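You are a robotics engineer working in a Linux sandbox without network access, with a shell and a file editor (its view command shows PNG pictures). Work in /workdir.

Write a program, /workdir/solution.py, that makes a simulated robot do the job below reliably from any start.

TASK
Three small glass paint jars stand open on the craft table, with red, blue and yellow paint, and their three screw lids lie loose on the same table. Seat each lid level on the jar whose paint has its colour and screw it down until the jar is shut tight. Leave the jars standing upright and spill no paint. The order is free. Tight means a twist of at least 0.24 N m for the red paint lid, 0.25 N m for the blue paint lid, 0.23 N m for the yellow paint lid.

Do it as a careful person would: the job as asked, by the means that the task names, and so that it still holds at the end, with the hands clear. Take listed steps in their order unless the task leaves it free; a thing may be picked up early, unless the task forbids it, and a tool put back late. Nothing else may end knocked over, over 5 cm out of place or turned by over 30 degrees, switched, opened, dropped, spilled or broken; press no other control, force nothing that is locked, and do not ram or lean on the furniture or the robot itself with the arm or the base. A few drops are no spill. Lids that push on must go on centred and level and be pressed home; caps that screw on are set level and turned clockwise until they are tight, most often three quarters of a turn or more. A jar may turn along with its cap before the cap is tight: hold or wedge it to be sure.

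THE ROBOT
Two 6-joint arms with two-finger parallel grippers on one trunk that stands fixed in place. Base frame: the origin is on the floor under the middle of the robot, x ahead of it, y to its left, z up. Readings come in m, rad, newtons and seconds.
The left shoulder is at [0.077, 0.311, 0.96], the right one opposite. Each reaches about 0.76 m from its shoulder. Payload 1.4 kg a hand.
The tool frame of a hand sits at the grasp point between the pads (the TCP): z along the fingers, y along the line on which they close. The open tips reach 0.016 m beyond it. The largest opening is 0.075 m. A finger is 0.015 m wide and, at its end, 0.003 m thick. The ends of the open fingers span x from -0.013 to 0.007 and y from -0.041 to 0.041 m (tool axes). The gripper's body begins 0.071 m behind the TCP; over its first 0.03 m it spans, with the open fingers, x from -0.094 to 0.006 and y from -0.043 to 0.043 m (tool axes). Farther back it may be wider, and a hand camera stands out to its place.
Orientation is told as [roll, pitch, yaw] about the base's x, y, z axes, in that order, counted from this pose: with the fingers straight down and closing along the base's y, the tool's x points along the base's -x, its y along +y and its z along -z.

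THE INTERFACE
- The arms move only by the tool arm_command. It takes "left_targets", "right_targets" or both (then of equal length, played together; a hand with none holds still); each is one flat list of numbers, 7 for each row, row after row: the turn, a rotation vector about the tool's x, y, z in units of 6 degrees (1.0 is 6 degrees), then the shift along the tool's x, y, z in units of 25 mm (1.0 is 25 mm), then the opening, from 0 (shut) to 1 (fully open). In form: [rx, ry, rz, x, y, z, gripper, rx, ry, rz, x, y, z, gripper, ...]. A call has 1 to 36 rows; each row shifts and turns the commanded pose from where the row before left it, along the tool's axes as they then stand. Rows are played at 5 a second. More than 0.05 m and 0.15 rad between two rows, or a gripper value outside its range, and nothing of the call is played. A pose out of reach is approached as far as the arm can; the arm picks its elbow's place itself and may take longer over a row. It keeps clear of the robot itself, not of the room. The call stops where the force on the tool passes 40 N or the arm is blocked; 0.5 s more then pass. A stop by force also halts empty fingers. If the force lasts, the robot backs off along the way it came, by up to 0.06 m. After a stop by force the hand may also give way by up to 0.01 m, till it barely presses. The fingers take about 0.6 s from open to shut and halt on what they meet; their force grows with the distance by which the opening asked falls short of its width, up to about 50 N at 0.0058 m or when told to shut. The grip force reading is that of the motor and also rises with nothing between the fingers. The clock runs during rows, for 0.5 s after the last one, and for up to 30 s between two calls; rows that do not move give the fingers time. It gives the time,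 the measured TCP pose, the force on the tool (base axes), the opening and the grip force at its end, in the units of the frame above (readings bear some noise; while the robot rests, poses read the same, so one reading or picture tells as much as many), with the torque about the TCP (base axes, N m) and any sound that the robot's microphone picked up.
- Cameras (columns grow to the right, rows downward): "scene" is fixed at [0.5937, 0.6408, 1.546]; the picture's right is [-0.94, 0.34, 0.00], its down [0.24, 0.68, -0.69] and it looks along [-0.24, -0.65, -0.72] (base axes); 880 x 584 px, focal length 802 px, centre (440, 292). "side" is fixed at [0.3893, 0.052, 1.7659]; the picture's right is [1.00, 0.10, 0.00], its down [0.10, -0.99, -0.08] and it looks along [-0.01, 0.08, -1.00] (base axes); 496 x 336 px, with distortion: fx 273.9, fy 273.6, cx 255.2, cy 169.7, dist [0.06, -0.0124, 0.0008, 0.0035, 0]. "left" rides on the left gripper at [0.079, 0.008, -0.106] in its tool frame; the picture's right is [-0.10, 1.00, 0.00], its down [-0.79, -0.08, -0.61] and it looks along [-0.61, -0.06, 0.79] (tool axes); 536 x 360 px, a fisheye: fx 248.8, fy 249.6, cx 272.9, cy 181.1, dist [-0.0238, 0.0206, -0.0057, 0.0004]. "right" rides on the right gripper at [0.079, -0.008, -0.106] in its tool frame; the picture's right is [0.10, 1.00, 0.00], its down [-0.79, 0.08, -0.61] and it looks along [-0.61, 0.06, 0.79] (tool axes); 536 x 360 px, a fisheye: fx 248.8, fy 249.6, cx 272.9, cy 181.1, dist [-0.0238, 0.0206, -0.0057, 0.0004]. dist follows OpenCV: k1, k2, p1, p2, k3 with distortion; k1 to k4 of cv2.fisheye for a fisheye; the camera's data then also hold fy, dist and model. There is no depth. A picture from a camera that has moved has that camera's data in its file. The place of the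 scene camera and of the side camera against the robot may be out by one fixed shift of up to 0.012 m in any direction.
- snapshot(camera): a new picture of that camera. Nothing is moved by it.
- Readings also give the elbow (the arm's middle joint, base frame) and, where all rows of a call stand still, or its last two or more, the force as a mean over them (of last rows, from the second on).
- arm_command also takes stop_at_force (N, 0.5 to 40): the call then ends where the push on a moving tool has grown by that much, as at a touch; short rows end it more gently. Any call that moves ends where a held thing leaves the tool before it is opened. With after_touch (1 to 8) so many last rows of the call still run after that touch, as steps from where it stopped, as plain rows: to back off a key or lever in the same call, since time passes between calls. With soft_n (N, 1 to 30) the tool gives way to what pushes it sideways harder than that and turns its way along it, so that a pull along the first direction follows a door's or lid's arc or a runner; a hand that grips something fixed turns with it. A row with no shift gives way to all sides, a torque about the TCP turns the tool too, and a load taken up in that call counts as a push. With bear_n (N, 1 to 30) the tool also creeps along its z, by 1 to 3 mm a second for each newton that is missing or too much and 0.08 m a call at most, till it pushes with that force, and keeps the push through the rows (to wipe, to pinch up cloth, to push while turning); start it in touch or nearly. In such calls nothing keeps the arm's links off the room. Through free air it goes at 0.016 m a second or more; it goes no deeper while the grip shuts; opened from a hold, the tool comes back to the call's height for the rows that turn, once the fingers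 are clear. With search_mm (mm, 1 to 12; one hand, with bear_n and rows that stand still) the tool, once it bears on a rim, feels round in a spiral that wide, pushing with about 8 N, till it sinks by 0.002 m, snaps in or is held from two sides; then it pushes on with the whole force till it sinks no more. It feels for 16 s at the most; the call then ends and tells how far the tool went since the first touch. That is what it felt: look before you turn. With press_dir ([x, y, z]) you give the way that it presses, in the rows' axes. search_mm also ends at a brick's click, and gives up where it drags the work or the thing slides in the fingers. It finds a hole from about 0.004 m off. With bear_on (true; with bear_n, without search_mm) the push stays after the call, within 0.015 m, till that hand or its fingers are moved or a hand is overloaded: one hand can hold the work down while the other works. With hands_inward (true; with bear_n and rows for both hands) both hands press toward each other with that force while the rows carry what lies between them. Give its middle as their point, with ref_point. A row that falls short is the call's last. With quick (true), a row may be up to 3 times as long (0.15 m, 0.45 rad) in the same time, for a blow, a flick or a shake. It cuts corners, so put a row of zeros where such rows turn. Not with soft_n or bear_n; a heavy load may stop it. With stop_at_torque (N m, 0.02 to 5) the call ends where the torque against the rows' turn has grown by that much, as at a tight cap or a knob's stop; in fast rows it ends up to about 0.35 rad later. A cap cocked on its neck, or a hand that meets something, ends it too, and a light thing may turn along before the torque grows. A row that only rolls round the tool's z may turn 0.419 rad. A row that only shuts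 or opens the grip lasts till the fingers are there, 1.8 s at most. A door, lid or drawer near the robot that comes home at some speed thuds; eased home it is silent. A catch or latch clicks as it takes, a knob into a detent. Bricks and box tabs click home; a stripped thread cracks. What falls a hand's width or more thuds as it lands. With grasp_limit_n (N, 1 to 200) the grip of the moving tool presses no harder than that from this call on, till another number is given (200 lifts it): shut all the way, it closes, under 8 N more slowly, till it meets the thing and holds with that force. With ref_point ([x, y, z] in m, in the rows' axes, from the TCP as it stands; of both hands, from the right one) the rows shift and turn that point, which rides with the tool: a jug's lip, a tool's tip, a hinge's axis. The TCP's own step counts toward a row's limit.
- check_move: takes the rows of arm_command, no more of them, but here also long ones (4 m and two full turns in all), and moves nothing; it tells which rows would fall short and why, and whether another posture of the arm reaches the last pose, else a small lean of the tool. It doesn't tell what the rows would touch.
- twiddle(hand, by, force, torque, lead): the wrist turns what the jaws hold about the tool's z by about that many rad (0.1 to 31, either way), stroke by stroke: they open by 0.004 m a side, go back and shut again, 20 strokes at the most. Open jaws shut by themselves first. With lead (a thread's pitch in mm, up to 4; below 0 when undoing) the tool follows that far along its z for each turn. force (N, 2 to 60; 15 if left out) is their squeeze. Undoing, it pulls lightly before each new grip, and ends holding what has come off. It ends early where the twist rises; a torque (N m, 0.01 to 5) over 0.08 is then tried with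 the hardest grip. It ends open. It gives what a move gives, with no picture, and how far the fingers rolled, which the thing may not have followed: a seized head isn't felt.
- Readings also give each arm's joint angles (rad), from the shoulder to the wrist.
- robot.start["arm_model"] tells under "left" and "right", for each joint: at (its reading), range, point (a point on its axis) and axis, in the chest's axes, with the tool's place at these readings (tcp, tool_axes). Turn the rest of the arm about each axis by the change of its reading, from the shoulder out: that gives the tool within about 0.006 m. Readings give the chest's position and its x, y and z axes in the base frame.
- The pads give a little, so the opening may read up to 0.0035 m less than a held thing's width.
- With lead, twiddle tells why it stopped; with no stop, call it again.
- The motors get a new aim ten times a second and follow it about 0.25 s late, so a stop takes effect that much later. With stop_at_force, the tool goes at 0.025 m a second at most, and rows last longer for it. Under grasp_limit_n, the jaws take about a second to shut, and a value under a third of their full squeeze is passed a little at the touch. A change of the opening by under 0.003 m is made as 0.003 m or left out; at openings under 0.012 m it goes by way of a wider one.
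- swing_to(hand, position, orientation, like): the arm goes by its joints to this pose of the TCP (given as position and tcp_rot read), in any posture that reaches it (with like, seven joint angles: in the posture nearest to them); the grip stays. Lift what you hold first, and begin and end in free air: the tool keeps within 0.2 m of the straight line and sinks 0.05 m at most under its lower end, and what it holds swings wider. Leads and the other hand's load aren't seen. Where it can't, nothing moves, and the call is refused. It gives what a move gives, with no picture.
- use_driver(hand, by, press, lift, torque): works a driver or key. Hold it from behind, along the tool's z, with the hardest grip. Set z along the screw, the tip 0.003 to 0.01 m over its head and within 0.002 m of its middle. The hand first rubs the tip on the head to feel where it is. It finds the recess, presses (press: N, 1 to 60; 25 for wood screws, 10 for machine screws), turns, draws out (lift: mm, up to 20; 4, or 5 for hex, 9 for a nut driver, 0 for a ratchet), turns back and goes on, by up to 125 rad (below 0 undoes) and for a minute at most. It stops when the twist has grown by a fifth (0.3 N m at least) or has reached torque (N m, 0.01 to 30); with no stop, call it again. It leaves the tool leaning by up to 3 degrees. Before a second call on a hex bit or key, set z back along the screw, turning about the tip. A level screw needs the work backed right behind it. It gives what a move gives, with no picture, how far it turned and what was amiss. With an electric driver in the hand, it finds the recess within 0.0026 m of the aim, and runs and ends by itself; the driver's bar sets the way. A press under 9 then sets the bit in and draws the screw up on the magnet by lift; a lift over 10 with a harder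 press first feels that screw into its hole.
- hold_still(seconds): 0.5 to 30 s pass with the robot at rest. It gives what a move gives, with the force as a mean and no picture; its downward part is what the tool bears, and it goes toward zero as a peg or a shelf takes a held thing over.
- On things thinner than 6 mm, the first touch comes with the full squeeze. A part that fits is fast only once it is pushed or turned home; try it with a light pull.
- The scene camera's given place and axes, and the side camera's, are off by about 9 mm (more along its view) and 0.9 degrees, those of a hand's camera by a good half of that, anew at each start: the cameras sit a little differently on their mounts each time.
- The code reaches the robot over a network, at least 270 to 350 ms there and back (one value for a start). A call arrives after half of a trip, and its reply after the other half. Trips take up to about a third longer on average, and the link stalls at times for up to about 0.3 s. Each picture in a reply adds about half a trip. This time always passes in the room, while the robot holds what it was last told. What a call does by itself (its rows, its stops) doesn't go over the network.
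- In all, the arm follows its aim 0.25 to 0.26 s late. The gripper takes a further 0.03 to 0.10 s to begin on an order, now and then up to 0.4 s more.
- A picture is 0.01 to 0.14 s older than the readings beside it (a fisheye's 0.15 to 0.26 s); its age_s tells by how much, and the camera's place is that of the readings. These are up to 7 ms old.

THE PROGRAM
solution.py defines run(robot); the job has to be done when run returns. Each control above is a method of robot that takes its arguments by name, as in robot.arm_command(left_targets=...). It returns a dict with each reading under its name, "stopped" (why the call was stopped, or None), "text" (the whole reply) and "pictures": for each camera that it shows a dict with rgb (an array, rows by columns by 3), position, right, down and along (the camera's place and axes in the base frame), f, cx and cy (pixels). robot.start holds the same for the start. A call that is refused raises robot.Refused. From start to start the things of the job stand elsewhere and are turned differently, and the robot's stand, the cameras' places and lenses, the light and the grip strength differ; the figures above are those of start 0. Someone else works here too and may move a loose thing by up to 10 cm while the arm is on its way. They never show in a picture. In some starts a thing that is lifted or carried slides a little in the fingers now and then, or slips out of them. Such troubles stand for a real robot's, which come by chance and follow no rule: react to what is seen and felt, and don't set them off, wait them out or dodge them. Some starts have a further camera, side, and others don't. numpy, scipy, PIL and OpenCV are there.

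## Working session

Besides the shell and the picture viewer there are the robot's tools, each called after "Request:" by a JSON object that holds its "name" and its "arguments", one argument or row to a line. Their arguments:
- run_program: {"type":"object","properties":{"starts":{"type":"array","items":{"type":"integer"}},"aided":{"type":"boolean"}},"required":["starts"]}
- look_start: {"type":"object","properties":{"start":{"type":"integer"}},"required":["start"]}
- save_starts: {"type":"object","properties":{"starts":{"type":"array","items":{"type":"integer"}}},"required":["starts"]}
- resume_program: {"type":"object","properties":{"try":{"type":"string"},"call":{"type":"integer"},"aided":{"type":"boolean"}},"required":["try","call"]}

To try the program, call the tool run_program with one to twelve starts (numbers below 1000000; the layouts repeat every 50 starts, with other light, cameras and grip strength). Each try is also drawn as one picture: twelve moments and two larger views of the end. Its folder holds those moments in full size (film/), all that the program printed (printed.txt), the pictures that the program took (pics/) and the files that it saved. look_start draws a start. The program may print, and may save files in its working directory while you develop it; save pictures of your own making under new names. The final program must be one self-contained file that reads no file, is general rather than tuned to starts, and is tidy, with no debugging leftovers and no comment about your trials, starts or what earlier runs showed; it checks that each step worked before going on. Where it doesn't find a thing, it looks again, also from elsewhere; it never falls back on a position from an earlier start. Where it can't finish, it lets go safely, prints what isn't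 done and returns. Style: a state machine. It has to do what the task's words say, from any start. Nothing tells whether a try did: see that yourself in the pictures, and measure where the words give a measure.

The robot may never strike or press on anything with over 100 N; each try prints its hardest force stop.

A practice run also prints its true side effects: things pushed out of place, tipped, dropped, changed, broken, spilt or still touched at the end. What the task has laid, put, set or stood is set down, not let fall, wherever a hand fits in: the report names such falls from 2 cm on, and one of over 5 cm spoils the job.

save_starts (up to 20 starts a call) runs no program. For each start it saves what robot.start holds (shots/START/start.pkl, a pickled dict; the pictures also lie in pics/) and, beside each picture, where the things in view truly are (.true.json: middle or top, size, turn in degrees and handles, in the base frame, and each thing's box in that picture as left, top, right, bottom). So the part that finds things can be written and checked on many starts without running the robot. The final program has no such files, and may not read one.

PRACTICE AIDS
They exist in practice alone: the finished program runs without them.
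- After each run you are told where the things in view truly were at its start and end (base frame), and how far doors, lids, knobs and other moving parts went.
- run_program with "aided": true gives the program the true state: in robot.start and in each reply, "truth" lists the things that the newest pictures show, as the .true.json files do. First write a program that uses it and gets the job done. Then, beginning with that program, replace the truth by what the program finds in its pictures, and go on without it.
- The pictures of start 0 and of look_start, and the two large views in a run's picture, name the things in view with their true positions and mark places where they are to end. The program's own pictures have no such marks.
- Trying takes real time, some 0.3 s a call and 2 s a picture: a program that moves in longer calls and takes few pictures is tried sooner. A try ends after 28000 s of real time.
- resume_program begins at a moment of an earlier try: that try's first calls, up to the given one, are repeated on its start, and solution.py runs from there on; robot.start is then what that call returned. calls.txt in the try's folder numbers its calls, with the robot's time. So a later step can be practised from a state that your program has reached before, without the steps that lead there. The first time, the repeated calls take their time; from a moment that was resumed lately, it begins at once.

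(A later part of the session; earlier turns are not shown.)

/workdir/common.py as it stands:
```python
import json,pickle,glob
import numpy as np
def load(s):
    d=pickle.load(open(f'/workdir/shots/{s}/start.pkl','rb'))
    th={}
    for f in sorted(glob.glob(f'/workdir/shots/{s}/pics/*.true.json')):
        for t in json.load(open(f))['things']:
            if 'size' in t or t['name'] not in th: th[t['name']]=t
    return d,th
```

View /workdir/v/jars.png

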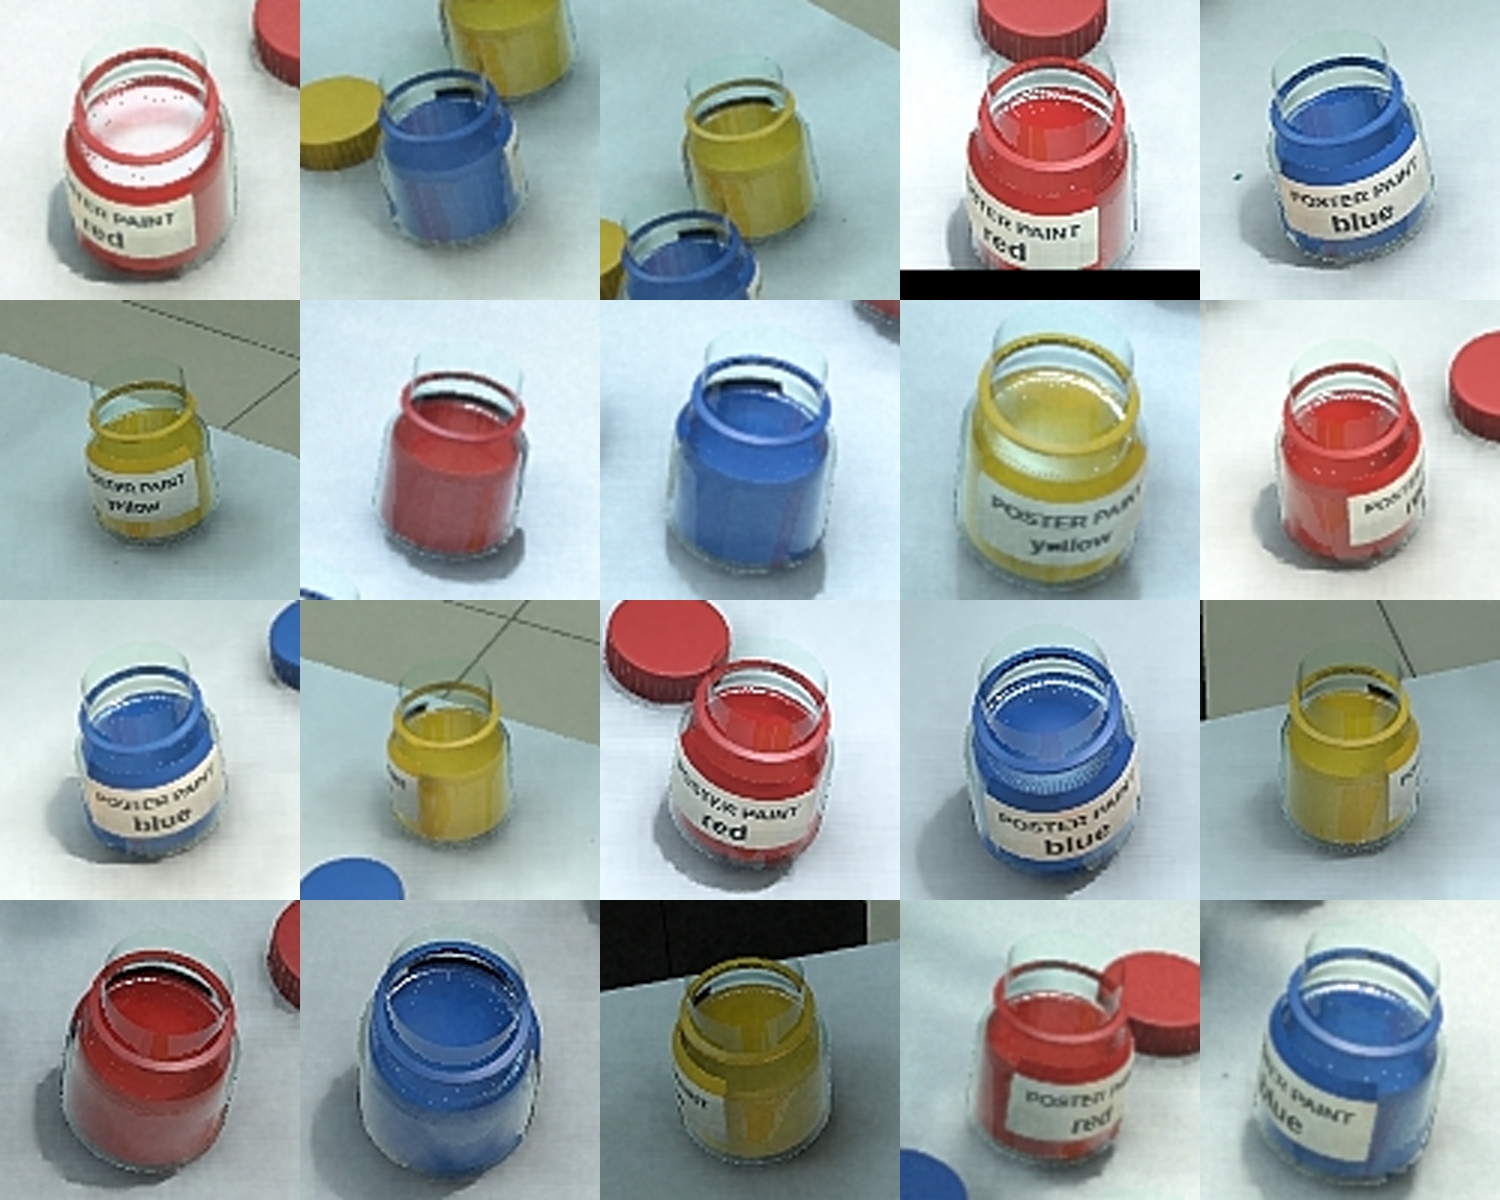

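View /workdir/v/a.png

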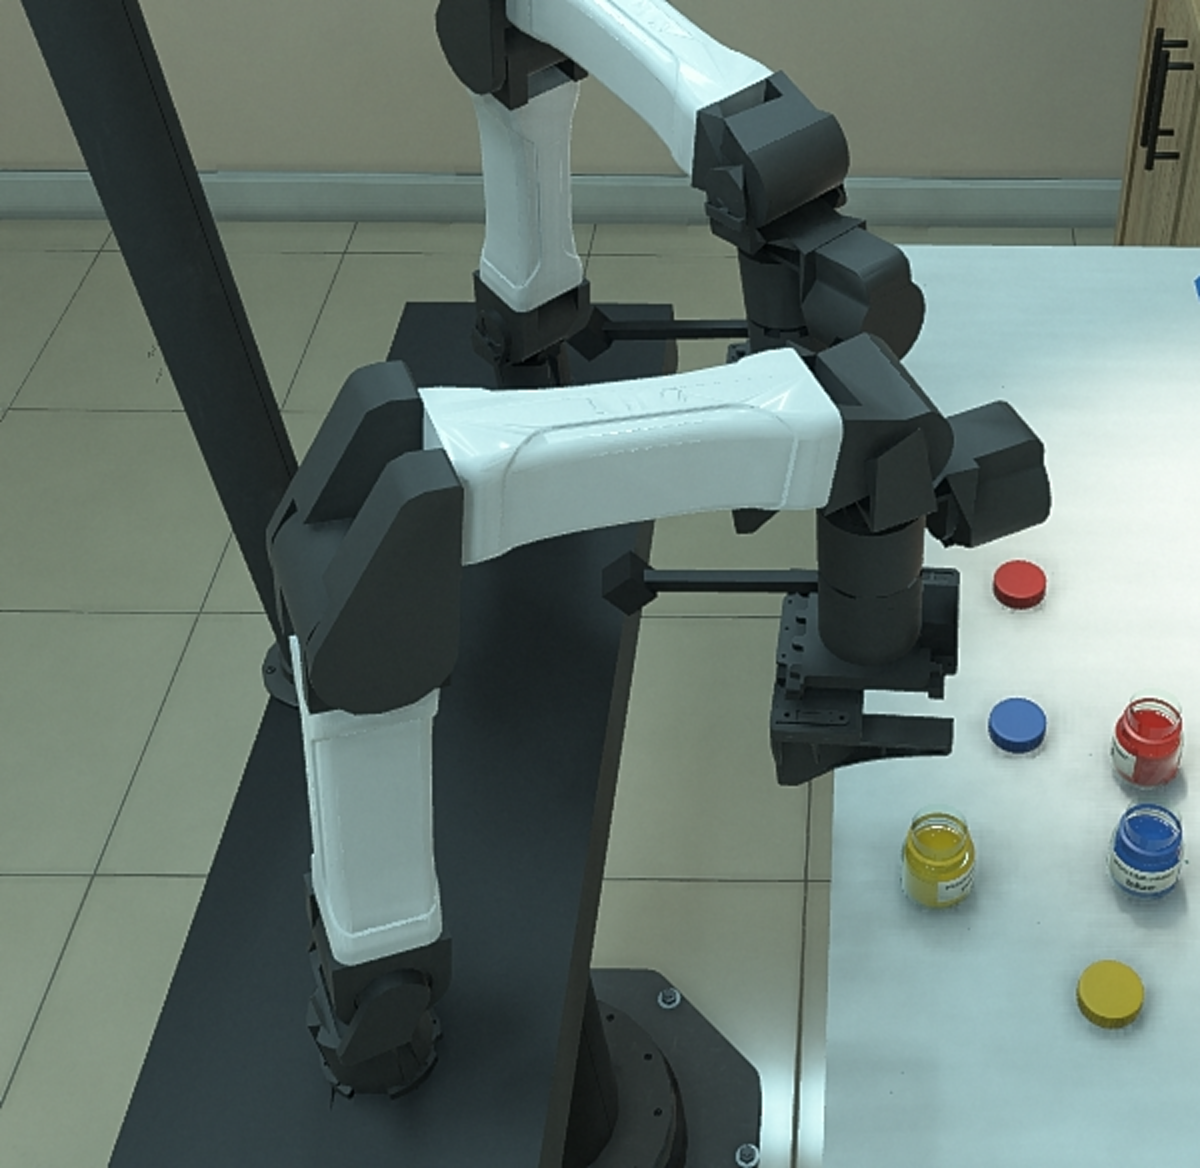

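View /workdir/v/b.png

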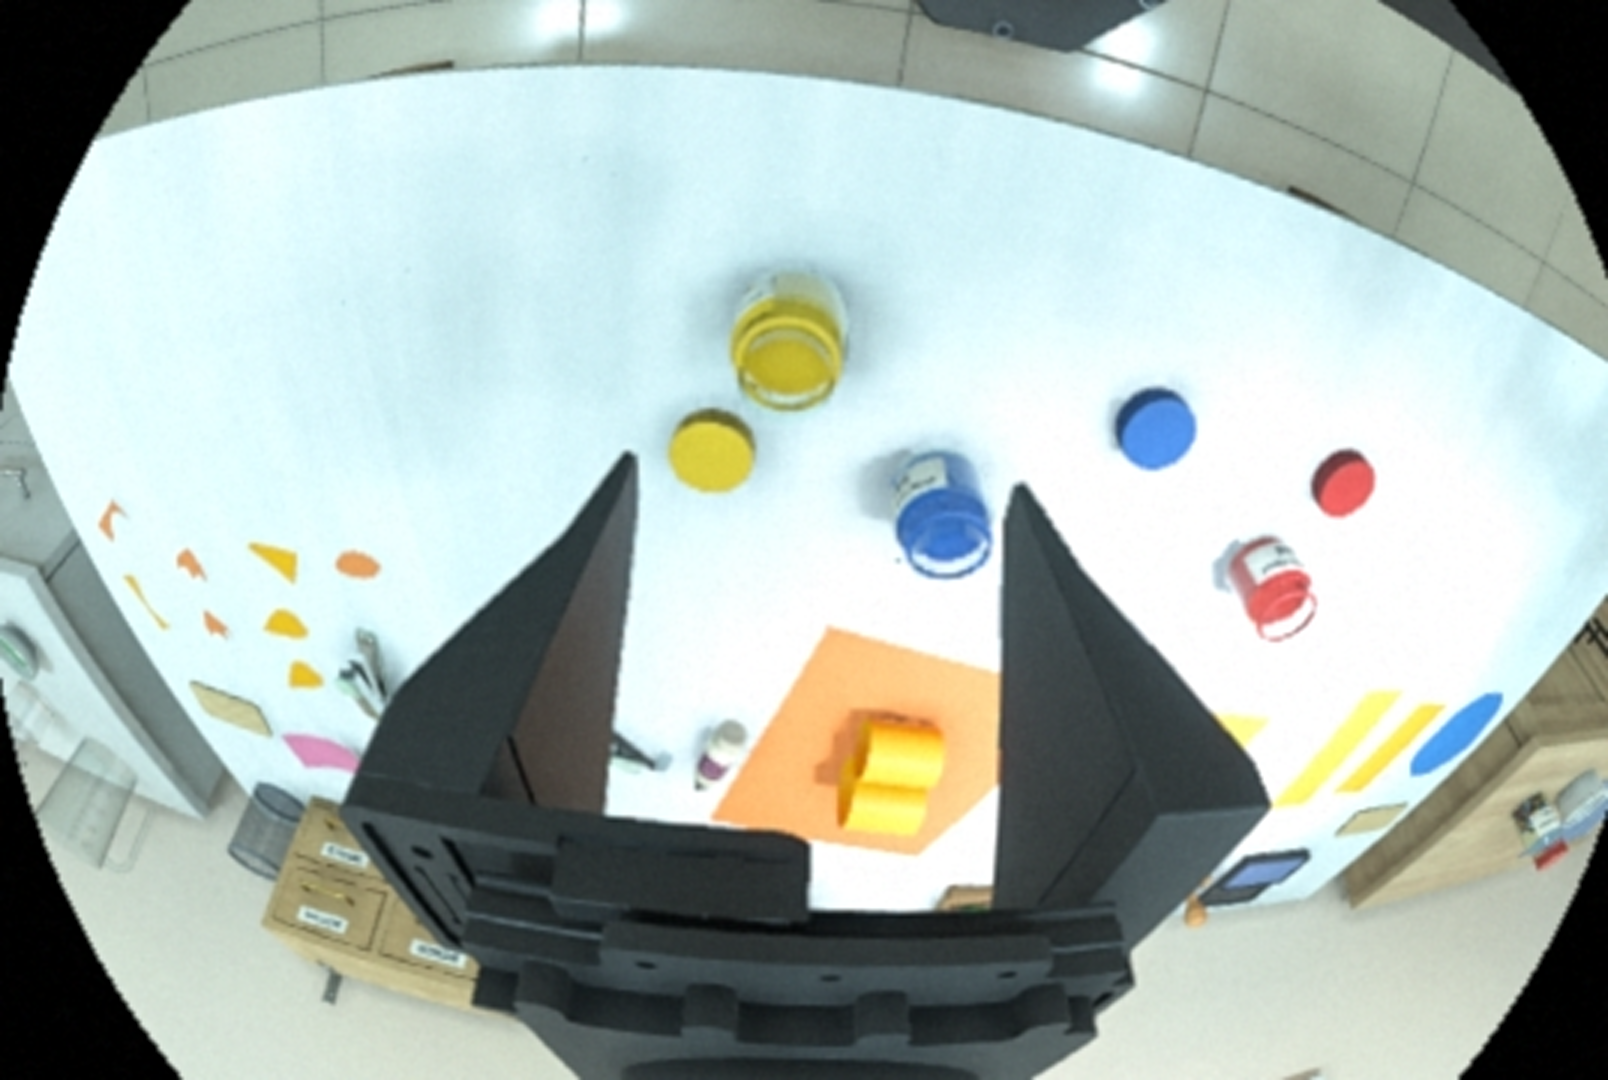

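```bash
cd /workdir; cat > kin.py <<'E'
import numpy as np
from scipy.spatial.transform import Rotation as Rot
R0=np.diag([-1.,1.,-1.])
def rv(v): return Rot.from_rotvec(v).as_matrix()
def rpy2R(r): return Rot.from_euler('xyz',r).as_matrix()@R0
def R2rpy(R): return Rot.from_matrix(R@R0.T).as_euler('xyz')
class Arm:
    def __init__(s,start,hand):
        m=start['arm_model'][hand]
        s.at=np.array(m['at']); s.rng=np.array(m['range']); s.pt=np.array(m['point']); s.ax=np.array(m['axis'])
        s.c=np.array(start['chest position']); s.C=np.array(start['chest axes']).T
        s.tcp=np.array(m['tcp']); s.R=np.array(m['tool_axes']).T
        u,_,v=np.linalg.svd(s.R); s.R=u@v
        s.idx=[0,1,3,4,5,6]
    def fk(s,q,full=False):
        R=np.eye(3); t=np.zeros(3); P=[];A=[]
        for i in s.idx:
            a=s.ax[i]/np.linalg.norm(s.ax[i])
            P.append(R@s.pt[i]+t+s.c); A.append(R@a)
            Ri=rv(a*(q[i]-s.at[i]))
            t=t+R@(s.pt[i]-Ri@s.pt[i]); R=R@Ri
        p=R@s.tcp+t+s.c
        if full: return p,R@s.R,np.array(P),np.array(A)
        return p,R@s.R
    def ik(s,p,R,q0=None,it=60):
        q=np.array(s.at if q0 is None else q0,float)
        for _ in range(it):
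            p1,R1,P,A=s.fk(q,True)
            e=np.r_[p-p1,0.2*Rot.from_matrix(R@R1.T).as_rotvec()]
            if np.linalg.norm(e)<1e-5: break
            J=np.vstack([np.cross(A,p1-P).T,0.2*A.T])
            dq=J.T@np.linalg.solve(J@J.T+1e-4*np.eye(6),e)
            dq*=min(1,0.4/np.abs(dq).max())
            q[s.idx]+=dq; q=np.clip(q,s.rng[:,0],s.rng[:,1])
        return q,np.linalg.norm(e)
def toolR(az,tilt):
    # az: heading of the tool (0: default), tilt: fingers swing forward along the heading
    return rv([0,0,az])@rv([0,-tilt,0])@R0
E
python3 -c "
from common import *; from kin import *
np.set_printoptions(precision=3,suppress=True,linewidth=160)
d,_=load(0); A=Arm(d,'right')
for s in (1,5,14):
    e,_=load(s); p,R=A.fk(e['right_joint angles']); print(p-e['right_position'],R2rpy(R)-e['right_tcp_rot'])
p,R,P,X=A.fk(A.at,True); print((P-p)@R); print(X@R)
print(np.linalg.norm(np.diff(P,axis=0),axis=1))
for tilt in (0,10,20,30,45,55):
  for z in (0.77,0.83):
    out=[]
    for az in (0,30,60,90,115):
        ok=[r for r in np.arange(0.2,0.8,0.01) if A.ik(np.array([0.06+r,-0.3,z]),toolR(np.radians(az),np.radians(tilt)))[1]<1e-3]
        out.append((az,round(float(min(ok)),2),round(float(max(ok)),2)) if ok else None)
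    print(tilt,z,out)
"
```

```text
[-0.    -0.001  0.   ] [ 0. -0.  0.]
[ 0.  0. -0.] [ 0.    -0.001  0.   ]
[-0. -0.  0.] [0. 0. 0.]
[[ 0.191 -0.195  0.096]
 [ 0.176 -0.182  0.055]
 [ 0.15  -0.158 -0.206]
 [-0.044  0.001 -0.24 ]
 [-0.075  0.025 -0.166]
 [-0.044 -0.    -0.131]]
[[ 0.004  0.008 -1.   ]
 [ 0.633  0.774  0.008]
 [ 0.633  0.774  0.008]
 [ 0.633  0.774  0.008]
 [ 0.774 -0.633 -0.   ]
 [-0.     0.     1.   ]]
[0.046 0.264 0.252 0.084 0.053]
0 0.77 [(0, 0.2, 0.49), (30, 0.2, 0.49), (60, 0.2, 0.51), (90, 0.2, 0.53), (115, 0.2, 0.55)]
0 0.83 [(0, 0.2, 0.48), (30, 0.2, 0.48), (60, 0.2, 0.5), (90, 0.2, 0.52), (115, 0.2, 0.54)]
10 0.77 [(0, 0.2, 0.53), (30, 0.2, 0.53), (60, 0.2, 0.53), (90, 0.2, 0.53), (115, 0.2, 0.53)]
10 0.83 [(0, 0.2, 0.52), (30, 0.2, 0.52), (60, 0.2, 0.52), (90, 0.2, 0.52), (115, 0.2, 0.52)]
20 0.77 [(0, 0.2, 0.57), (30, 0.2, 0.57), (60, 0.2, 0.55), (90, 0.2, 0.53), (115, 0.43, 0.51)]
20 0.83 [(0, 0.2, 0.56), (30, 0.2, 0.56), (60, 0.2, 0.54), (90, 0.2, 0.52), (115, 0.43, 0.49)]
30 0.77 [(0, 0.2, 0.61), (30, 0.2, 0.6), (60, 0.2, 0.57), (90, 0.2, 0.52), None]
30 0.83 [(0, 0.2, 0.6), (30, 0.2, 0.59), (60, 0.2, 0.56), (90, 0.2, 0.51), None]
45 0.77 [(0, 0.25, 0.67), (30, 0.22, 0.65), (60, 0.2, 0.6), (90, 0.23, 0.51), None]
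45 0.83 [(0, 0.21, 0.67), (30, 0.2, 0.65), (60, 0.2, 0.59), (90, 0.23, 0.5), None]
55 0.77 [(0, 0.28, 0.7), (30, 0.24, 0.68), (60, 0.2, 0.61), (90, 0.36, 0.49), None]
55 0.83 [(0, 0.27, 0.7), (30, 0.21, 0.68), (60, 0.2, 0.61), (90, 0.36, 0.48), None]
```

```bash
cd /workdir; cat > lib0.py <<'E'
import numpy as np, pickle
from scipy.spatial.transform import Rotation as Rot
np.set_printoptions(precision=4,suppress=True,linewidth=170)
R0=np.diag([-1.,1.,-1.])
def rv(v): return Rot.from_rotvec(v).as_matrix()
def lg(R): return Rot.from_matrix(R).as_rotvec()
def rpy2R(r): return Rot.from_euler('xyz',r).as_matrix()@R0
def R2rpy(R): return Rot.from_matrix(R@R0.T).as_euler('xyz')
def toolR(az,tilt): return rv([0,0,np.radians(az)])@rv([0,-np.radians(tilt),0])@R0
LOG=[]
def truth(r,name):
    for t in r.get('truth',[]):
        if t['name']==name: return t
class H:
    def __init__(s,robot,hand):
        s.rb=robot; s.h=hand; s.take(robot.start); s.g=min(1,s.w/0.075)
    def take(s,r,tag=''):
        s.r=r; h=s.h
        s.p=np.array(r[h+'_position']); s.R=rpy2R(r[h+'_tcp_rot']); s.w=r[h+'_grip_width']
        s.F=np.array(r[h+'_force']); s.T=np.array(r[h+'_torque']); s.q=np.array(r[h+'_joint angles'])
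        LOG.append((tag,r))
        print(f"{tag:14s} t={r['time_s']:.1f} {h[0]} p={s.p} rpy={np.degrees(r[h+'_tcp_rot']).round(1)} w={s.w:.4f} gf={r[h+'_grip_force']} F={s.F} T={s.T} stop={r['stopped']}")
        return r
    def rows(s,p,R,step=0.02,rot=0.1,n=None):
        if n is None: n=max(1,int(np.ceil(max(np.linalg.norm(p-s.p)/step,np.linalg.norm(lg(R@s.R.T))/rot))))
        w=lg(R@s.R.T); out=[]; Rc=s.R
        for i in range(n):
            Rn=rv(w*(i+1)/n)@s.R
            out+=list(lg(Rc.T@Rn)/np.radians(6))+list(Rc.T@(p-s.p)/n/0.025)+[s.g]
            Rc=Rn
        return out
    def cmd(s,rows,tag='',**kw):
        return s.take(s.rb.arm_command(**{s.h+'_targets':[float(x) for x in rows]},**kw),tag)
    def go(s,p,R,tag='go',step=0.02,rot=0.1,n=None,**kw):
        return s.cmd(s.rows(np.array(p,float),R,step,rot,n),tag,**kw)
    def still(s,n=2,tag='still',**kw): return s.cmd([0,0,0,0,0,0,s.g]*n,tag,**kw)
    def grip(s,g,tag='grip',**kw):
        s.g=g; return s.still(1,tag,**kw)
def dump(): pickle.dump(LOG,open('log.pkl','wb'))
E
cat > e1.py <<'E'
def run(robot):
    h=H(robot,'right')
    lid=np.array(truth(robot.start,'yellow paint lid')['centre']); jar=np.array(truth(robot.start,'yellow paint jar')['centre'])
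    R=toolR(0,10)
    p=lid+[0,0,0.10]
    r=h.go(p,R); print(r['text']); print(list(r.keys()), list(r['pictures']))
    h.still(); h.still()
    h.go(p,R); h.go(p,R); h.go(p,R)
    r=robot.snapshot(camera='right'); print(r['text'],list(r['pictures'])); LOG.append(('snap',r))
    p=lid+[0,0,0.04]
    h.go(p,R); h.go(p,R)
    r=robot.snapshot(camera='right'); LOG.append(('snap',r))
    r=h.go(h.p+[0,0,-0.05],R,'touch',step=0.004,stop_at_force=6); print(r['text'])
    h.still()
    h.go(h.p+[0,0,0.003],R,'up')
    h.grip(0)
    r=robot.snapshot(camera='right'); LOG.append(('snap',r))
    p0=h.p.copy()
    h.go(h.p+[0,0,0.10],R,'lift')
    r=robot.snapshot(camera='scene'); LOG.append(('snap',r)); print(truth(r,'yellow paint lid'))
    off=np.array(truth(r,'yellow paint lid')['centre'])-h.p
    p=np.r_[jar[:2],0.85]-off
    h.go(p+[0,0,0.02],R); h.go(p,R); h.go(p,R)
    r=robot.snapshot(camera='scene'); LOG.append(('snap',r)); print(truth(r,'yellow paint lid'),truth(r,'yellow paint jar'))
    r=robot.snapshot(camera='right'); LOG.append(('snap',r))
    dump()
E
cat lib0.py e1.py > solution.py
```

```text
(no output)
```

Request:
{"name": "run_program", "arguments": {
  "starts": [0],
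  "aided": true
}}

```text
start 0: the program ran to its end; ended at 28 s after 22 calls; force stops 0; side effects: none; picture: runs/003_start0/film.png
truly, at the start (base frame, m): red paint jar middle [0.559, 0.23, 0.794], turned -33.0 degrees; blue paint jar middle [0.539, -0.087, 0.794], turned -106.0 degrees; yellow paint jar middle [0.403, -0.156, 0.794], turned -85.0 degrees; blue paint lid middle [0.46, 0.02, 0.767], turned -90.0 degrees; yellow paint lid middle [0.51, -0.21, 0.767], turned -90.0 degrees; red paint lid middle [0.47, 0.17, 0.767], turned -90.0 degrees
truly, at the end (base frame, m): red paint jar middle [0.559, 0.23, 0.794], turned -33.0 degrees; blue paint jar middle [0.539, -0.087, 0.794], turned -106.0 degrees; yellow paint jar middle [0.403, -0.156, 0.794], turned -85.0 degrees; yellow paint lid middle [0.51, -0.21, 0.767], turned -90.0 degrees; blue paint lid middle [0.46, 0.02, 0.767], turned -90.0 degrees; red paint lid middle [0.47, 0.17, 0.767], turned -90.0 degrees; small paper ring middle [0.741, -0.067, 0.781], its own corners [[0.747, -0.095, 0.762], [0.734, -0.093, 0.76], [0.739, -0.039, 0.76], [0.752, -0.04, 0.762]], 34% lying open; glue bottle middle [0.786, -0.199, 0.772], turned -107.0 degrees; paper beak middle [0.635, -0.465, 0.761], its own corners [[0.624, -0.451, 0.761], [0.631, -0.482, 0.761], [0.646, -0.479, 0.761], [0.639, -0.448, 0.761]], 100% lying open
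truly, parts that move: stapler top turns from -9 (shut) to -140 (open) degrees: -8.9 at the start, -8.9 to -8.9 on the way, -8.9 at the end
3 (right hand): the force on the tool changed by as much as was asked; the commanded pose now lies on the row's line, as far along as the tool got
time_s: 15.1
left_position: [0.2655, 0.4624, 1.0039]
left_tcp_rot: [0.014, -0.002, 0.004]
left_force: [-0.3, 0.4, -0.4]
left_torque: [0.01, -0.03, 0.02]
left_grip_width: 0.0749
left_grip_force: 0.0
left_joint angles: [-0.572, 0.093, 0.0, 1.634, 1.405, 1.581, -0.569]
left_elbow: [0.0968, 0.324, 1.223]
right_position: [0.5093, -0.2101, 0.7978]
right_tcp_rot: [-0.002, -0.167, 0.0]
right_force: [-1.9, -1.1, -0.6]
right_torque: [-0.02, -0.03, -0.01]
right_grip_width: 0.0749
right_grip_force: 0.1
right_joint angles: [0.192, 0.883, 0.0, 1.274, 0.819, 1.604, 0.188]
right_elbow: [0.28, -0.2569, 1.1279]
right joints allow a turn about the tool's z of: [1.92, -2.269]
chest position: [-0.0001, -0.0001, 0.9601]
chest axes: [[1.0, 0.0, 0.0], [0.0, 1.0, 0.0], [0.0, 0.0, 1.0]]
stopped in row 3 (right hand): the force on the tool changed by as much as was asked; the commanded pose now lies on the row's line, as far along as the tool got
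still          t=16.4 r p=[ 0.5073 -0.2105  0.7977] rpy=[-0.2 -9.2  0. ] w=0.0749 gf=0.0 F=[-1.4 -0.6 -0.6] T=[ 0.05 -0.02  0.01] stop=None
up             t=17.4 r p=[ 0.5077 -0.211   0.7976] rpy=[-0.1 -9.4  0. ] w=0.0749 gf=0.3 F=[ 6.6  1.7 -0.9] T=[-0.02  0.06 -0.03] stop=None
grip           t=18.9 r p=[ 0.5068 -0.2111  0.7972] rpy=[-0.2 -9.3  0. ] w=0.0000 gf=39.2 F=[ 4.7  1.3 -0.6] T=[-0.04  0.    0.01] stop=None
lift           t=21.5 r p=[ 0.5046 -0.2115  0.8949] rpy=[-0.1 -9.4  0. ] w=0.0000 gf=38.4 F=[ 0.2 -0.5 -2.1] T=[-0.01 -0.06  0.  ] stop=None
{'name': 'yellow paint lid', 'centre': [0.51, -0.21, 0.767], 'size': [0.044, 0.044, 0.015], 'yaw': -90.0, 'tilt': 0, 'foot_top_z': [0.76, 0.775]}
go             t=24.4 r p=[ 0.4008 -0.1584  1.0017] rpy=[  0.9 -11.4   0.1] w=0.0000 gf=38.6 F=[4.2 1.7 1.7] T=[ 0.01 -0.01  0.08] stop=None
go             t=25.7 r p=[ 0.3945 -0.1586  0.9812] rpy=[-0.4 -9.9  0.2] w=0.0000 gf=38.4 F=[5.5 2.4 3.1] T=[0.   0.08 0.05] stop=None
go             t=26.9 r p=[ 0.397  -0.1578  0.98  ] rpy=[ -0.1 -10.4  -0.3] w=0.0000 gf=38.0 F=[3.8 1.3 2.8] T=[-0.03  0.07  0.1 ] stop=None
{'name': 'yellow paint lid', 'centre': [0.51, -0.21, 0.767], 'size': [0.044, 0.044, 0.015], 'yaw': -90.0, 'tilt': 0, 'foot_top_z': [0.76, 0.775]} {'name': 'yellow paint jar', 'centre': [0.403, -0.156, 0.794], 'size': [0.052, 0.052, 0.068], 'yaw': -85.0, 'tilt': 0, 'foot_top_z': [0.76, 0.828]}
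```

```bash
cd /workdir; ls runs/003_start0 runs/003_start0/pics; head -c 4500 runs/003_start0/printed.txt; cat runs/003_start0/calls.txt | cut -c1-150
```

```text
runs/003_start0:
calls.txt
film
film.png
log.pkl
pics
printed.txt
solution.py

runs/003_start0/pics:
000_left.json
000_left.png
000_right.json
000_right.png
000_scene.json
000_scene.png
000_side.json
000_side.png
008_right.json
008_right.png
012_right.json
012_right.png
018_right.json
018_right.png
021_scene.json
021_scene.png
026_scene.json
026_scene.png
027_right.json
027_right.png
               t=0.0 r p=[ 0.2503 -0.105   1.0163] rpy=[0.4 0.2 0.3] w=0.0749 gf=0.0 F=[-0.2 -0.1 -0.8] T=[ 0.03 -0.01 -0.01] stop=None
go             t=3.9 r p=[ 0.5081 -0.2084  0.871 ] rpy=[ 0.  -9.9 -0.2] w=0.0749 gf=0.1 F=[0.2 0.2 1.1] T=[0.03 0.07 0.  ] stop=None
time_s: 3.9
left_position: [0.2655, 0.4624, 1.0039]
left_tcp_rot: [0.014, -0.002, 0.004]
left_force: [-0.3, 0.6, -0.7]
left_torque: [-0.03, -0.02, 0.04]
left_grip_width: 0.0749
left_grip_force: 0.1
left_joint angles: [-0.572, 0.093, 0.0, 1.634, 1.405, 1.581, -0.569]
left_elbow: [0.0968, 0.324, 1.223]
right_position: [0.5081, -0.2084, 0.871]
right_tcp_rot: [0.0, -0.173, -0.004]
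right_force: [0.2, 0.2, 1.1]
right_torque: [0.03, 0.07, 0.0]
right_grip_width: 0.0749
right_grip_force: 0.1
right_joint angles: [0.195, 0.798, 0.0, 1.129, 1.045, 1.606, 0.195]
right_elbow: [0.2648, -0.2589, 1.144]
right joints allow a turn about the tool's z of: [1.92, -2.269]
chest position: [-0.0001, -0.0001, 0.9601]
chest axes: [[1.0, 0.0, 0.0], [0.0, 1.0, 0.0], [0.0, 0.0, 1.0]]
['stopped', 'text', 'time_s', 'left_position', 'left_tcp_rot', 'left_force', 'left_torque', 'left_grip_width', 'left_grip_force', 'left_joint angles', 'left_elbow', 'right_position', 'right_tcp_rot', 'right_force', 'right_torque', 'right_grip_width', 'right_grip_force', 'right_joint angles', 'right_elbow', "right joints allow a turn about the tool's z of", 'chest position', 'chest axes', 'truth', 'pictures'] []
still          t=5.2 r p=[ 0.5081 -0.2085  0.8709] rpy=[ 0.  -9.9 -0.2] w=0.0749 gf=0.0 F=[-4.2 -0.4  0.3] T=[-0.01  0.05 -0.01] stop=None
still          t=6.5 r p=[ 0.5082 -0.2086  0.8709] rpy=[ 0.  -9.9 -0.2] w=0.0749 gf=0.0 F=[-3.7 -0.1  0.7] T=[-0.01  0.05  0.  ] stop=None
go             t=7.8 r p=[ 0.5123 -0.2095  0.8684] rpy=[  0.1 -10.6   0.2] w=0.0749 gf=0.1 F=[5.  1.1 0.8] T=[-0.02  0.08  0.  ] stop=None
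go             t=8.9 r p=[ 0.5105 -0.2103  0.8666] rpy=[  0.  -10.    0.1] w=0.0749 gf=0.1 F=[-0.9  0.8  1.5] T=[ 0.   -0.01 -0.07] stop=None
go             t=10.0 r p=[ 0.51   -0.2109  0.8654] rpy=[ 0.  -9.9 -0.1] w=0.0749 gf=0.1 F=[2.3 1.1 1.8] T=[-0.01  0.01  0.06] stop=None
taken ['right']
go             t=12.0 r p=[ 0.5102 -0.2096  0.8108] rpy=[  0.  -10.3   0. ] w=0.0749 gf=0.1 F=[-0.3  0.5  1.1] T=[0.03 0.08 0.01] stop=None
go             t=13.1 r p=[ 0.5084 -0.2103  0.8041] rpy=[-0.1 -9.6  0. ] w=0.0749 gf=0.1 F=[-5.7 -1.2  0.2] T=[ 0.06  0.   -0.01] stop=None
touch          t=15.1 r p=[ 0.5093 -0.2101  0.7978] rpy=[-0.1 -9.6  0. ] w=0.0749 gf=0.1 F=[-1.9 -1.1 -0.6] T=[-0.02 -0.03 -0.01] stop=stopped in row 3 (right hand): the force on the tool changed by as much as was asked; the commanded pose now lies on the row's line, as far along as the tool got
time_s: 15.1
left_position: [0.2655, 0.4624, 1.0039]
left_tcp_rot: [0.014, -0.002, 0.004]
left_force: [-0.3, 0.4, -0.4]
left_torque: [0.01, -0.03, 0.02]
left_grip_width: 0.0749
left_grip_force: 0.0
left_joint angles: [-0.572, 0.093, 0.0, 1.634, 1.405, 1.581, -0.569]
left_elbow: [0.0968, 0.324, 1.223]
right_position: [0.5093, -0.2101, 0.7978]
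right_tcp_rot: [-0.002, -0.167, 0.0]
right_force: [-1.9, -1.1, -0.6]
right_torque: [-0.02, -0.03, -0.01]
right_grip_width: 0.0749
right_grip_force: 0.1
right_joint angles: [0.192, 0.883, 0.0, 1.274, 0.819, 1.604, 0.188]
right_elbow: [0.28, -0.2569, 1.1279]
right joints allow a turn about the tool's z of: [1.92, -2.269]
chest position: [-0.0001, -0.0001, 0.9601]
chest axes: [[1.0, 0.0, 0.0], [0.0, 1.0, 0.0], [0.0, 0.0, 1.0]]
stopped in row 3 (right hand): the force on the tool changed by as much as was asked; the commanded pose now lies on the row's line, as far along as the tool got
still          t=16.4 r p=[ 0.5073 -0.2105  0.7977] rpy=[-0.2 -9.2  0. ] w=0.0749 gf=0.0 F=[-1.4 -0.6 -0.6] T=[ 0.05 -0.02  0.01] stop=None
up             t=17.4 r p=[ 0.5077 -0.211   0.7976] rpy=[-0.1 -9.4  0. ] w=0.0749 gf=0.3 F=[ 6.6  1.7 -0.9] T=[-0.02  0.06 -0.03] stop=None
grip           t=18.9 r p=[ 0.5068 -0.2111  0.7972] rpy=[-0.2 -9.3  0. ] w=0.0000 gf=39.2 F=[ 4.7  1.3 -0.6] T=[-0.04  0.    0.01] stop=None
lift           t=21.5 r p=[ 0.5046 -0.2115  0.8949] rpy=[-0.1 -9.4  0. ] w=0.0000 gf=38.4 F=[ 0.2 -0.5 -2.1] T=[-0.01 -0.06  0.  ] stop=None
{'name': 'yellow paint lid', 'centre': [0.51, -0.21, 0.767], 'size': [0.044, 0.044, 0.015], 'yaw': -90.0, 'tilt': 0, 'foot_top_z': [0.76, 0.775]}
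go             t=24.4 r p=[ 0.4008 -0.1584  1.0017] rpy=[  0.9 -11.4   0.1] w=0.0000 gf=38.6 F=[4.2 1.7 1.7] T=[ 0.01 -01 3.9 s arm_command
2 5.2 s arm_command
3 6.5 s arm_command
4 7.8 s arm_command
5 8.9 s arm_command
6 10.0 s arm_command
7 10.4 s snapshot
8 12.0 s arm_command
9 13.1 s arm_command
10 13.4 s snapshot
11 15.1 s arm_command
12 16.4 s arm_command
13 17.4 s arm_command
14 18.9 s arm_command
15 19.4 s snapshot
16 21.5 s arm_command
17 21.8 s snapshot
18 24.4 s arm_command
19 25.7 s arm_command
20 26.9 s arm_command
21 27.2 s snapshot
22 27.8 s snapshot
```

```bash
cd /workdir; cat > mont.py <<'E'
import sys,cv2,numpy as np
# usage: mont.py out ncols scale files...
out,nc,sc=sys.argv[1],int(sys.argv[2]),float(sys.argv[3])
ims=[]
for f in sys.argv[4:]:
    crop=None
    if '@' in f: f,c=f.split('@'); crop=[int(x) for x in c.split(',')]
    im=cv2.imread(f)
    if crop: im=im[crop[1]:crop[3],crop[0]:crop[2]]
    if not ims: W,Hh=int(im.shape[1]*sc),int(im.shape[0]*sc)
    k=min(W/im.shape[1],Hh/im.shape[0])
    im=cv2.resize(im,(int(im.shape[1]*k),int(im.shape[0]*k)),interpolation=cv2.INTER_CUBIC if k>1 else cv2.INTER_AREA)
    o=np.zeros((Hh,W,3),np.uint8); o[:im.shape[0],:im.shape[1]]=im[:Hh,:W]
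    cv2.putText(o,f.split('/')[-1][:-4],(3,14),0,0.5,(255,0,255),1)
    ims.append(o)
while len(ims)%nc: ims.append(np.zeros_like(ims[0]))
cv2.imwrite(out,np.vstack([np.hstack(ims[i:i+nc]) for i in range(0,len(ims),nc)]))
E
P=runs/003_start0/pics; python3 mont.py v/a.png 2 1.4 $P/008_right.png $P/012_right.png $P/018_right.png $P/021_scene.png
```

```text
(no output)
```

View /workdir/v/a.png

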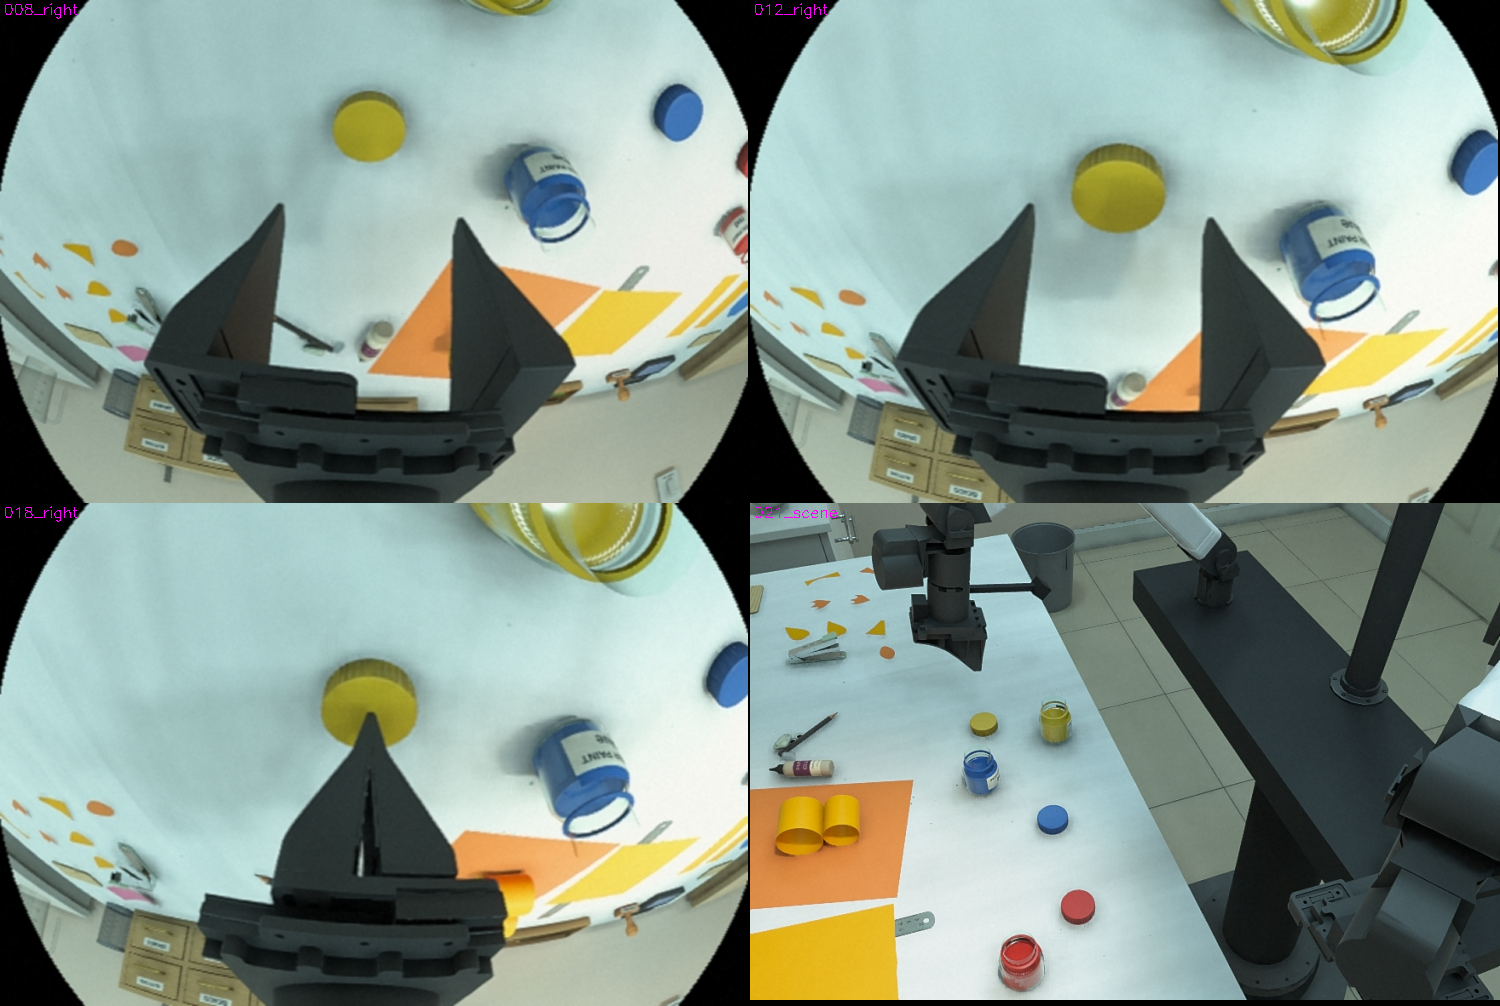

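```bash
cd /workdir; cat >> lib0.py <<'E'
def extra(r):
    return ' | '.join(l for l in r['text'].split('\n') if not l.startswith(('time_s','left_','right_','chest','right joints','left joints')))
def snap(robot,cam,*names):
    r=robot.snapshot(camera=cam); LOG.append(('snap',r))
    for n in names:
        t=truth(r,n)
        if t: print('     TRUE',{k:v for k,v in t.items() if k not in('box','size')})
    return r
def settle(h,p,R,tag='settle',n=2):
    h.go(p,R,tag)
    for i in range(n-1):
        h.go(h.p+0.6*(p-h.p),rv(0.6*lg(R@h.R.T))@h.R,tag)
E
cat > e2.py <<'E'
def run(robot):
    h=H(robot,'right'); L,J='yellow paint lid','yellow paint jar'
    lid=np.array(truth(robot.start,L)['centre']); jar=np.array(truth(robot.start,J)['centre'])
    R=toolR(0,0)
    h.go(lid+[0,0,0.10],R)
    settle(h,lid+[0,0,0.025],R,n=3)
    snap(robot,'right')
    r=h.still(10,'bear',bear_n=4); print(extra(r))
    snap(robot,'right')
    h.go(h.p+[0,0,0.003],h.R,'up')
    h.grip(0)
    snap(robot,'right',L)
    h.go(h.p+[0,0,0.10],R,'lift')
    r=snap(robot,'right',L)
    off=np.array(truth(r,L)['centre'])-h.p
    p=np.r_[jar[:2],0.842]-off
    h.go(p+[0,0,0.02],R)
    for i in range(3):
        r=snap(robot,'right',L)
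        d=np.r_[jar[:2],0.842]-truth(r,L)['centre']
        h.go(h.p+d*(1 if i==0 else 0.7),R)
    snap(robot,'right',L,J); snap(robot,'scene')
    r=h.still(12,'bear',bear_n=5); print(extra(r))
    snap(robot,'right',L,J); snap(robot,'scene')
    for i in range(6):
        r=h.cmd([0,0,1.5,0,0,0,0]*3,'turn',bear_n=8); print(extra(r))
        snap(robot,'right',L,J)
        if i==2:
            h.grip(0.75); h.cmd([0,0,-1.5,0,0,0,h.g]*9,'back'); h.grip(0)
    snap(robot,'scene')
    for i in range(3):
        r=h.take(robot.twiddle(hand='right',by=3.0,force=30,torque=0.35,lead=3),'twiddle'); print(extra(r))
        snap(robot,'right',L,J)
    snap(robot,'scene')
    dump()
E
cat lib0.py e2.py > solution.py
```

```text
(no output)
```

Request:
{"name": "run_program", "arguments": {
  "starts": [0],
  "aided": true
}}

```text
start 0: the program ran to its end; ended at 219 s after 47 calls; force stops 0; side effects: paint yellow is still touched; picture: runs/004_start0/film.png
truly, at the start (base frame, m): red paint jar middle [0.559, 0.23, 0.794], turned -33.0 degrees; blue paint jar middle [0.539, -0.087, 0.794], turned -106.0 degrees; yellow paint jar middle [0.403, -0.156, 0.794], turned -85.0 degrees; blue paint lid middle [0.46, 0.02, 0.767], turned -90.0 degrees; yellow paint lid middle [0.51, -0.21, 0.767], turned -90.0 degrees; red paint lid middle [0.47, 0.17, 0.767], turned -90.0 degrees
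truly, at the end (base frame, m): red paint jar middle [0.559, 0.23, 0.794], turned -33.0 degrees; blue paint jar middle [0.539, -0.087, 0.794], turned -106.0 degrees; yellow paint jar middle [0.413, -0.166, 0.794], turned 174.0 degrees; yellow paint lid middle [0.406, -0.27, 0.767], turned -167.0 degrees; blue paint lid middle [0.46, 0.02, 0.767], turned -90.0 degrees; small paper ring middle [0.741, -0.067, 0.781], its own corners [[0.747, -0.095, 0.762], [0.734, -0.093, 0.76], [0.739, -0.039, 0.76], [0.752, -0.04, 0.762]], 34% lying open; red paint lid middle [0.47, 0.17, 0.767], turned -90.0 degrees; paper beak middle [0.635, -0.465, 0.761], its own corners [[0.624, -0.451, 0.761], [0.631, -0.482, 0.761], [0.646, -0.479, 0.761], [0.639, -0.448, 0.761]], 100% lying open; glue bottle middle [0.786, -0.199, 0.772], turned -107.0 degrees; pencil middle [0.779, -0.288, 0.764], turned 128.0 degrees; large paper ring middle [0.794, -0.07, 0.786], its own corners [[0.799, -0.099, 0.762], [0.786, -0.098, 0.76], [0.792, -0.041, 0.76], [0.806, -0.043, 0.762]], 33% lying open; orange paper sheet middle [0.8, -0.067, 0.76], its own corners [[0.688, 0.071, 0.76], [0.637, -0.132, 0.76], [0.912, -0.206, 0.76], [0.961, 0.001, 0.76]], 100% lying open; clear cap middle [0.812, -0.244, 0.766], turned -110.0 degrees; glue nozzle middle [0.827, -0.212, 0.772], turned -107.0 degrees; eraser middle [0.818, -0.276, 0.767], turned -116.0 degrees; paper tail middle [0.64, -0.55, 0.761], its own corners [[0.631, -0.521, 0.761], [0.627, -0.569, 0.762], [0.633, -0.572, 0.762], [0.668, -0.538, 0.761]], 100% lying open
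truly, parts that move: stapler top turns from -9 (shut) to -140 (open) degrees: -8.9 at the start, -8.9 to -8.9 on the way, -8.9 at the end
 lid', 'centre': [0.406, -0.27, 0.767], 'yaw': -167.0, 'tilt': 180, 'foot_top_z': [0.76, 0.775]}
     TRUE {'name': 'yellow paint jar', 'centre': [0.403, -0.156, 0.794], 'yaw': -132.0, 'tilt': 1, 'foot_top_z': [0.76, 0.828]}
turn           t=45.8 r p=[ 0.4061 -0.1615  0.8256] rpy=[  0.   -1.4 -53.6] w=0.0384 gf=45.7 F=[ 3.1 -0.5  8.7] T=[-0.15  0.13  0.13] stop=None

     TRUE {'name': 'yellow paint lid', 'centre': [0.406, -0.27, 0.767], 'yaw': -167.0, 'tilt': 180, 'foot_top_z': [0.76, 0.775]}
     TRUE {'name': 'yellow paint jar', 'centre': [0.406, -0.161, 0.794], 'yaw': -160.0, 'tilt': 0, 'foot_top_z': [0.76, 0.828]}
turn           t=47.8 r p=[ 0.404  -0.1636  0.8251] rpy=[  0.2  -1.4 -80.6] w=0.0384 gf=45.6 F=[ 3.1 -1.2 11.2] T=[-0.2   0.22  0.16] stop=None

     TRUE {'name': 'yellow paint lid', 'centre': [0.406, -0.27, 0.767], 'yaw': -167.0, 'tilt': 180, 'foot_top_z': [0.76, 0.775]}
     TRUE {'name': 'yellow paint jar', 'centre': [0.406, -0.164, 0.794], 'yaw': 173.0, 'tilt': 0, 'foot_top_z': [0.76, 0.828]}
twiddle        t=105.5 r p=[ 0.4047 -0.1659  0.8056] rpy=[  -0.2    0.  -102.1] w=0.0509 gf=27.9 F=[-0.2  0.8  1.2] T=[-0.14 -0.03  0.01] stop=the arm has no room for the strokes
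fingers rolled: 0.052 | strokes: 3 | stopped: the arm has no room for the strokes
     TRUE {'name': 'yellow paint lid', 'centre': [0.406, -0.27, 0.767], 'yaw': -167.0, 'tilt': 180, 'foot_top_z': [0.76, 0.775]}
     TRUE {'name': 'yellow paint jar', 'centre': [0.407, -0.165, 0.794], 'yaw': 173.0, 'tilt': 0, 'foot_top_z': [0.76, 0.828]}
twiddle        t=164.9 r p=[ 0.4065 -0.1669  0.788 ] rpy=[  -1.     0.2 -102.6] w=0.0746 gf=0.0 F=[-0.7 -0.8  1.1] T=[ 0.01 -0.03  0.04] stop=None
fingers rolled: 0.052 | strokes: 3
     TRUE {'name': 'yellow paint lid', 'centre': [0.406, -0.27, 0.767], 'yaw': -167.0, 'tilt': 180, 'foot_top_z': [0.76, 0.775]}
     TRUE {'name': 'yellow paint jar', 'centre': [0.408, -0.165, 0.794], 'yaw': 173.0, 'tilt': 0, 'foot_top_z': [0.76, 0.828]}
twiddle        t=217.7 r p=[ 0.4106 -0.1683  0.775 ] rpy=[  -2.     0.4 -103.3] w=0.0504 gf=28.1 F=[-0.1  0.1  2.2] T=[-0.06 -0.05  0.04] stop=the arm has no room for the strokes
fingers rolled: 0.052 | strokes: 3 | stopped: the arm has no room for the strokes
     TRUE {'name': 'yellow paint lid', 'centre': [0.406, -0.27, 0.767], 'yaw': -167.0, 'tilt': 180, 'foot_top_z': [0.76, 0.775]}
     TRUE {'name': 'yellow paint jar', 'centre': [0.413, -0.166, 0.794], 'yaw': 174.0, 'tilt': 0, 'foot_top_z': [0.76, 0.828]}
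```

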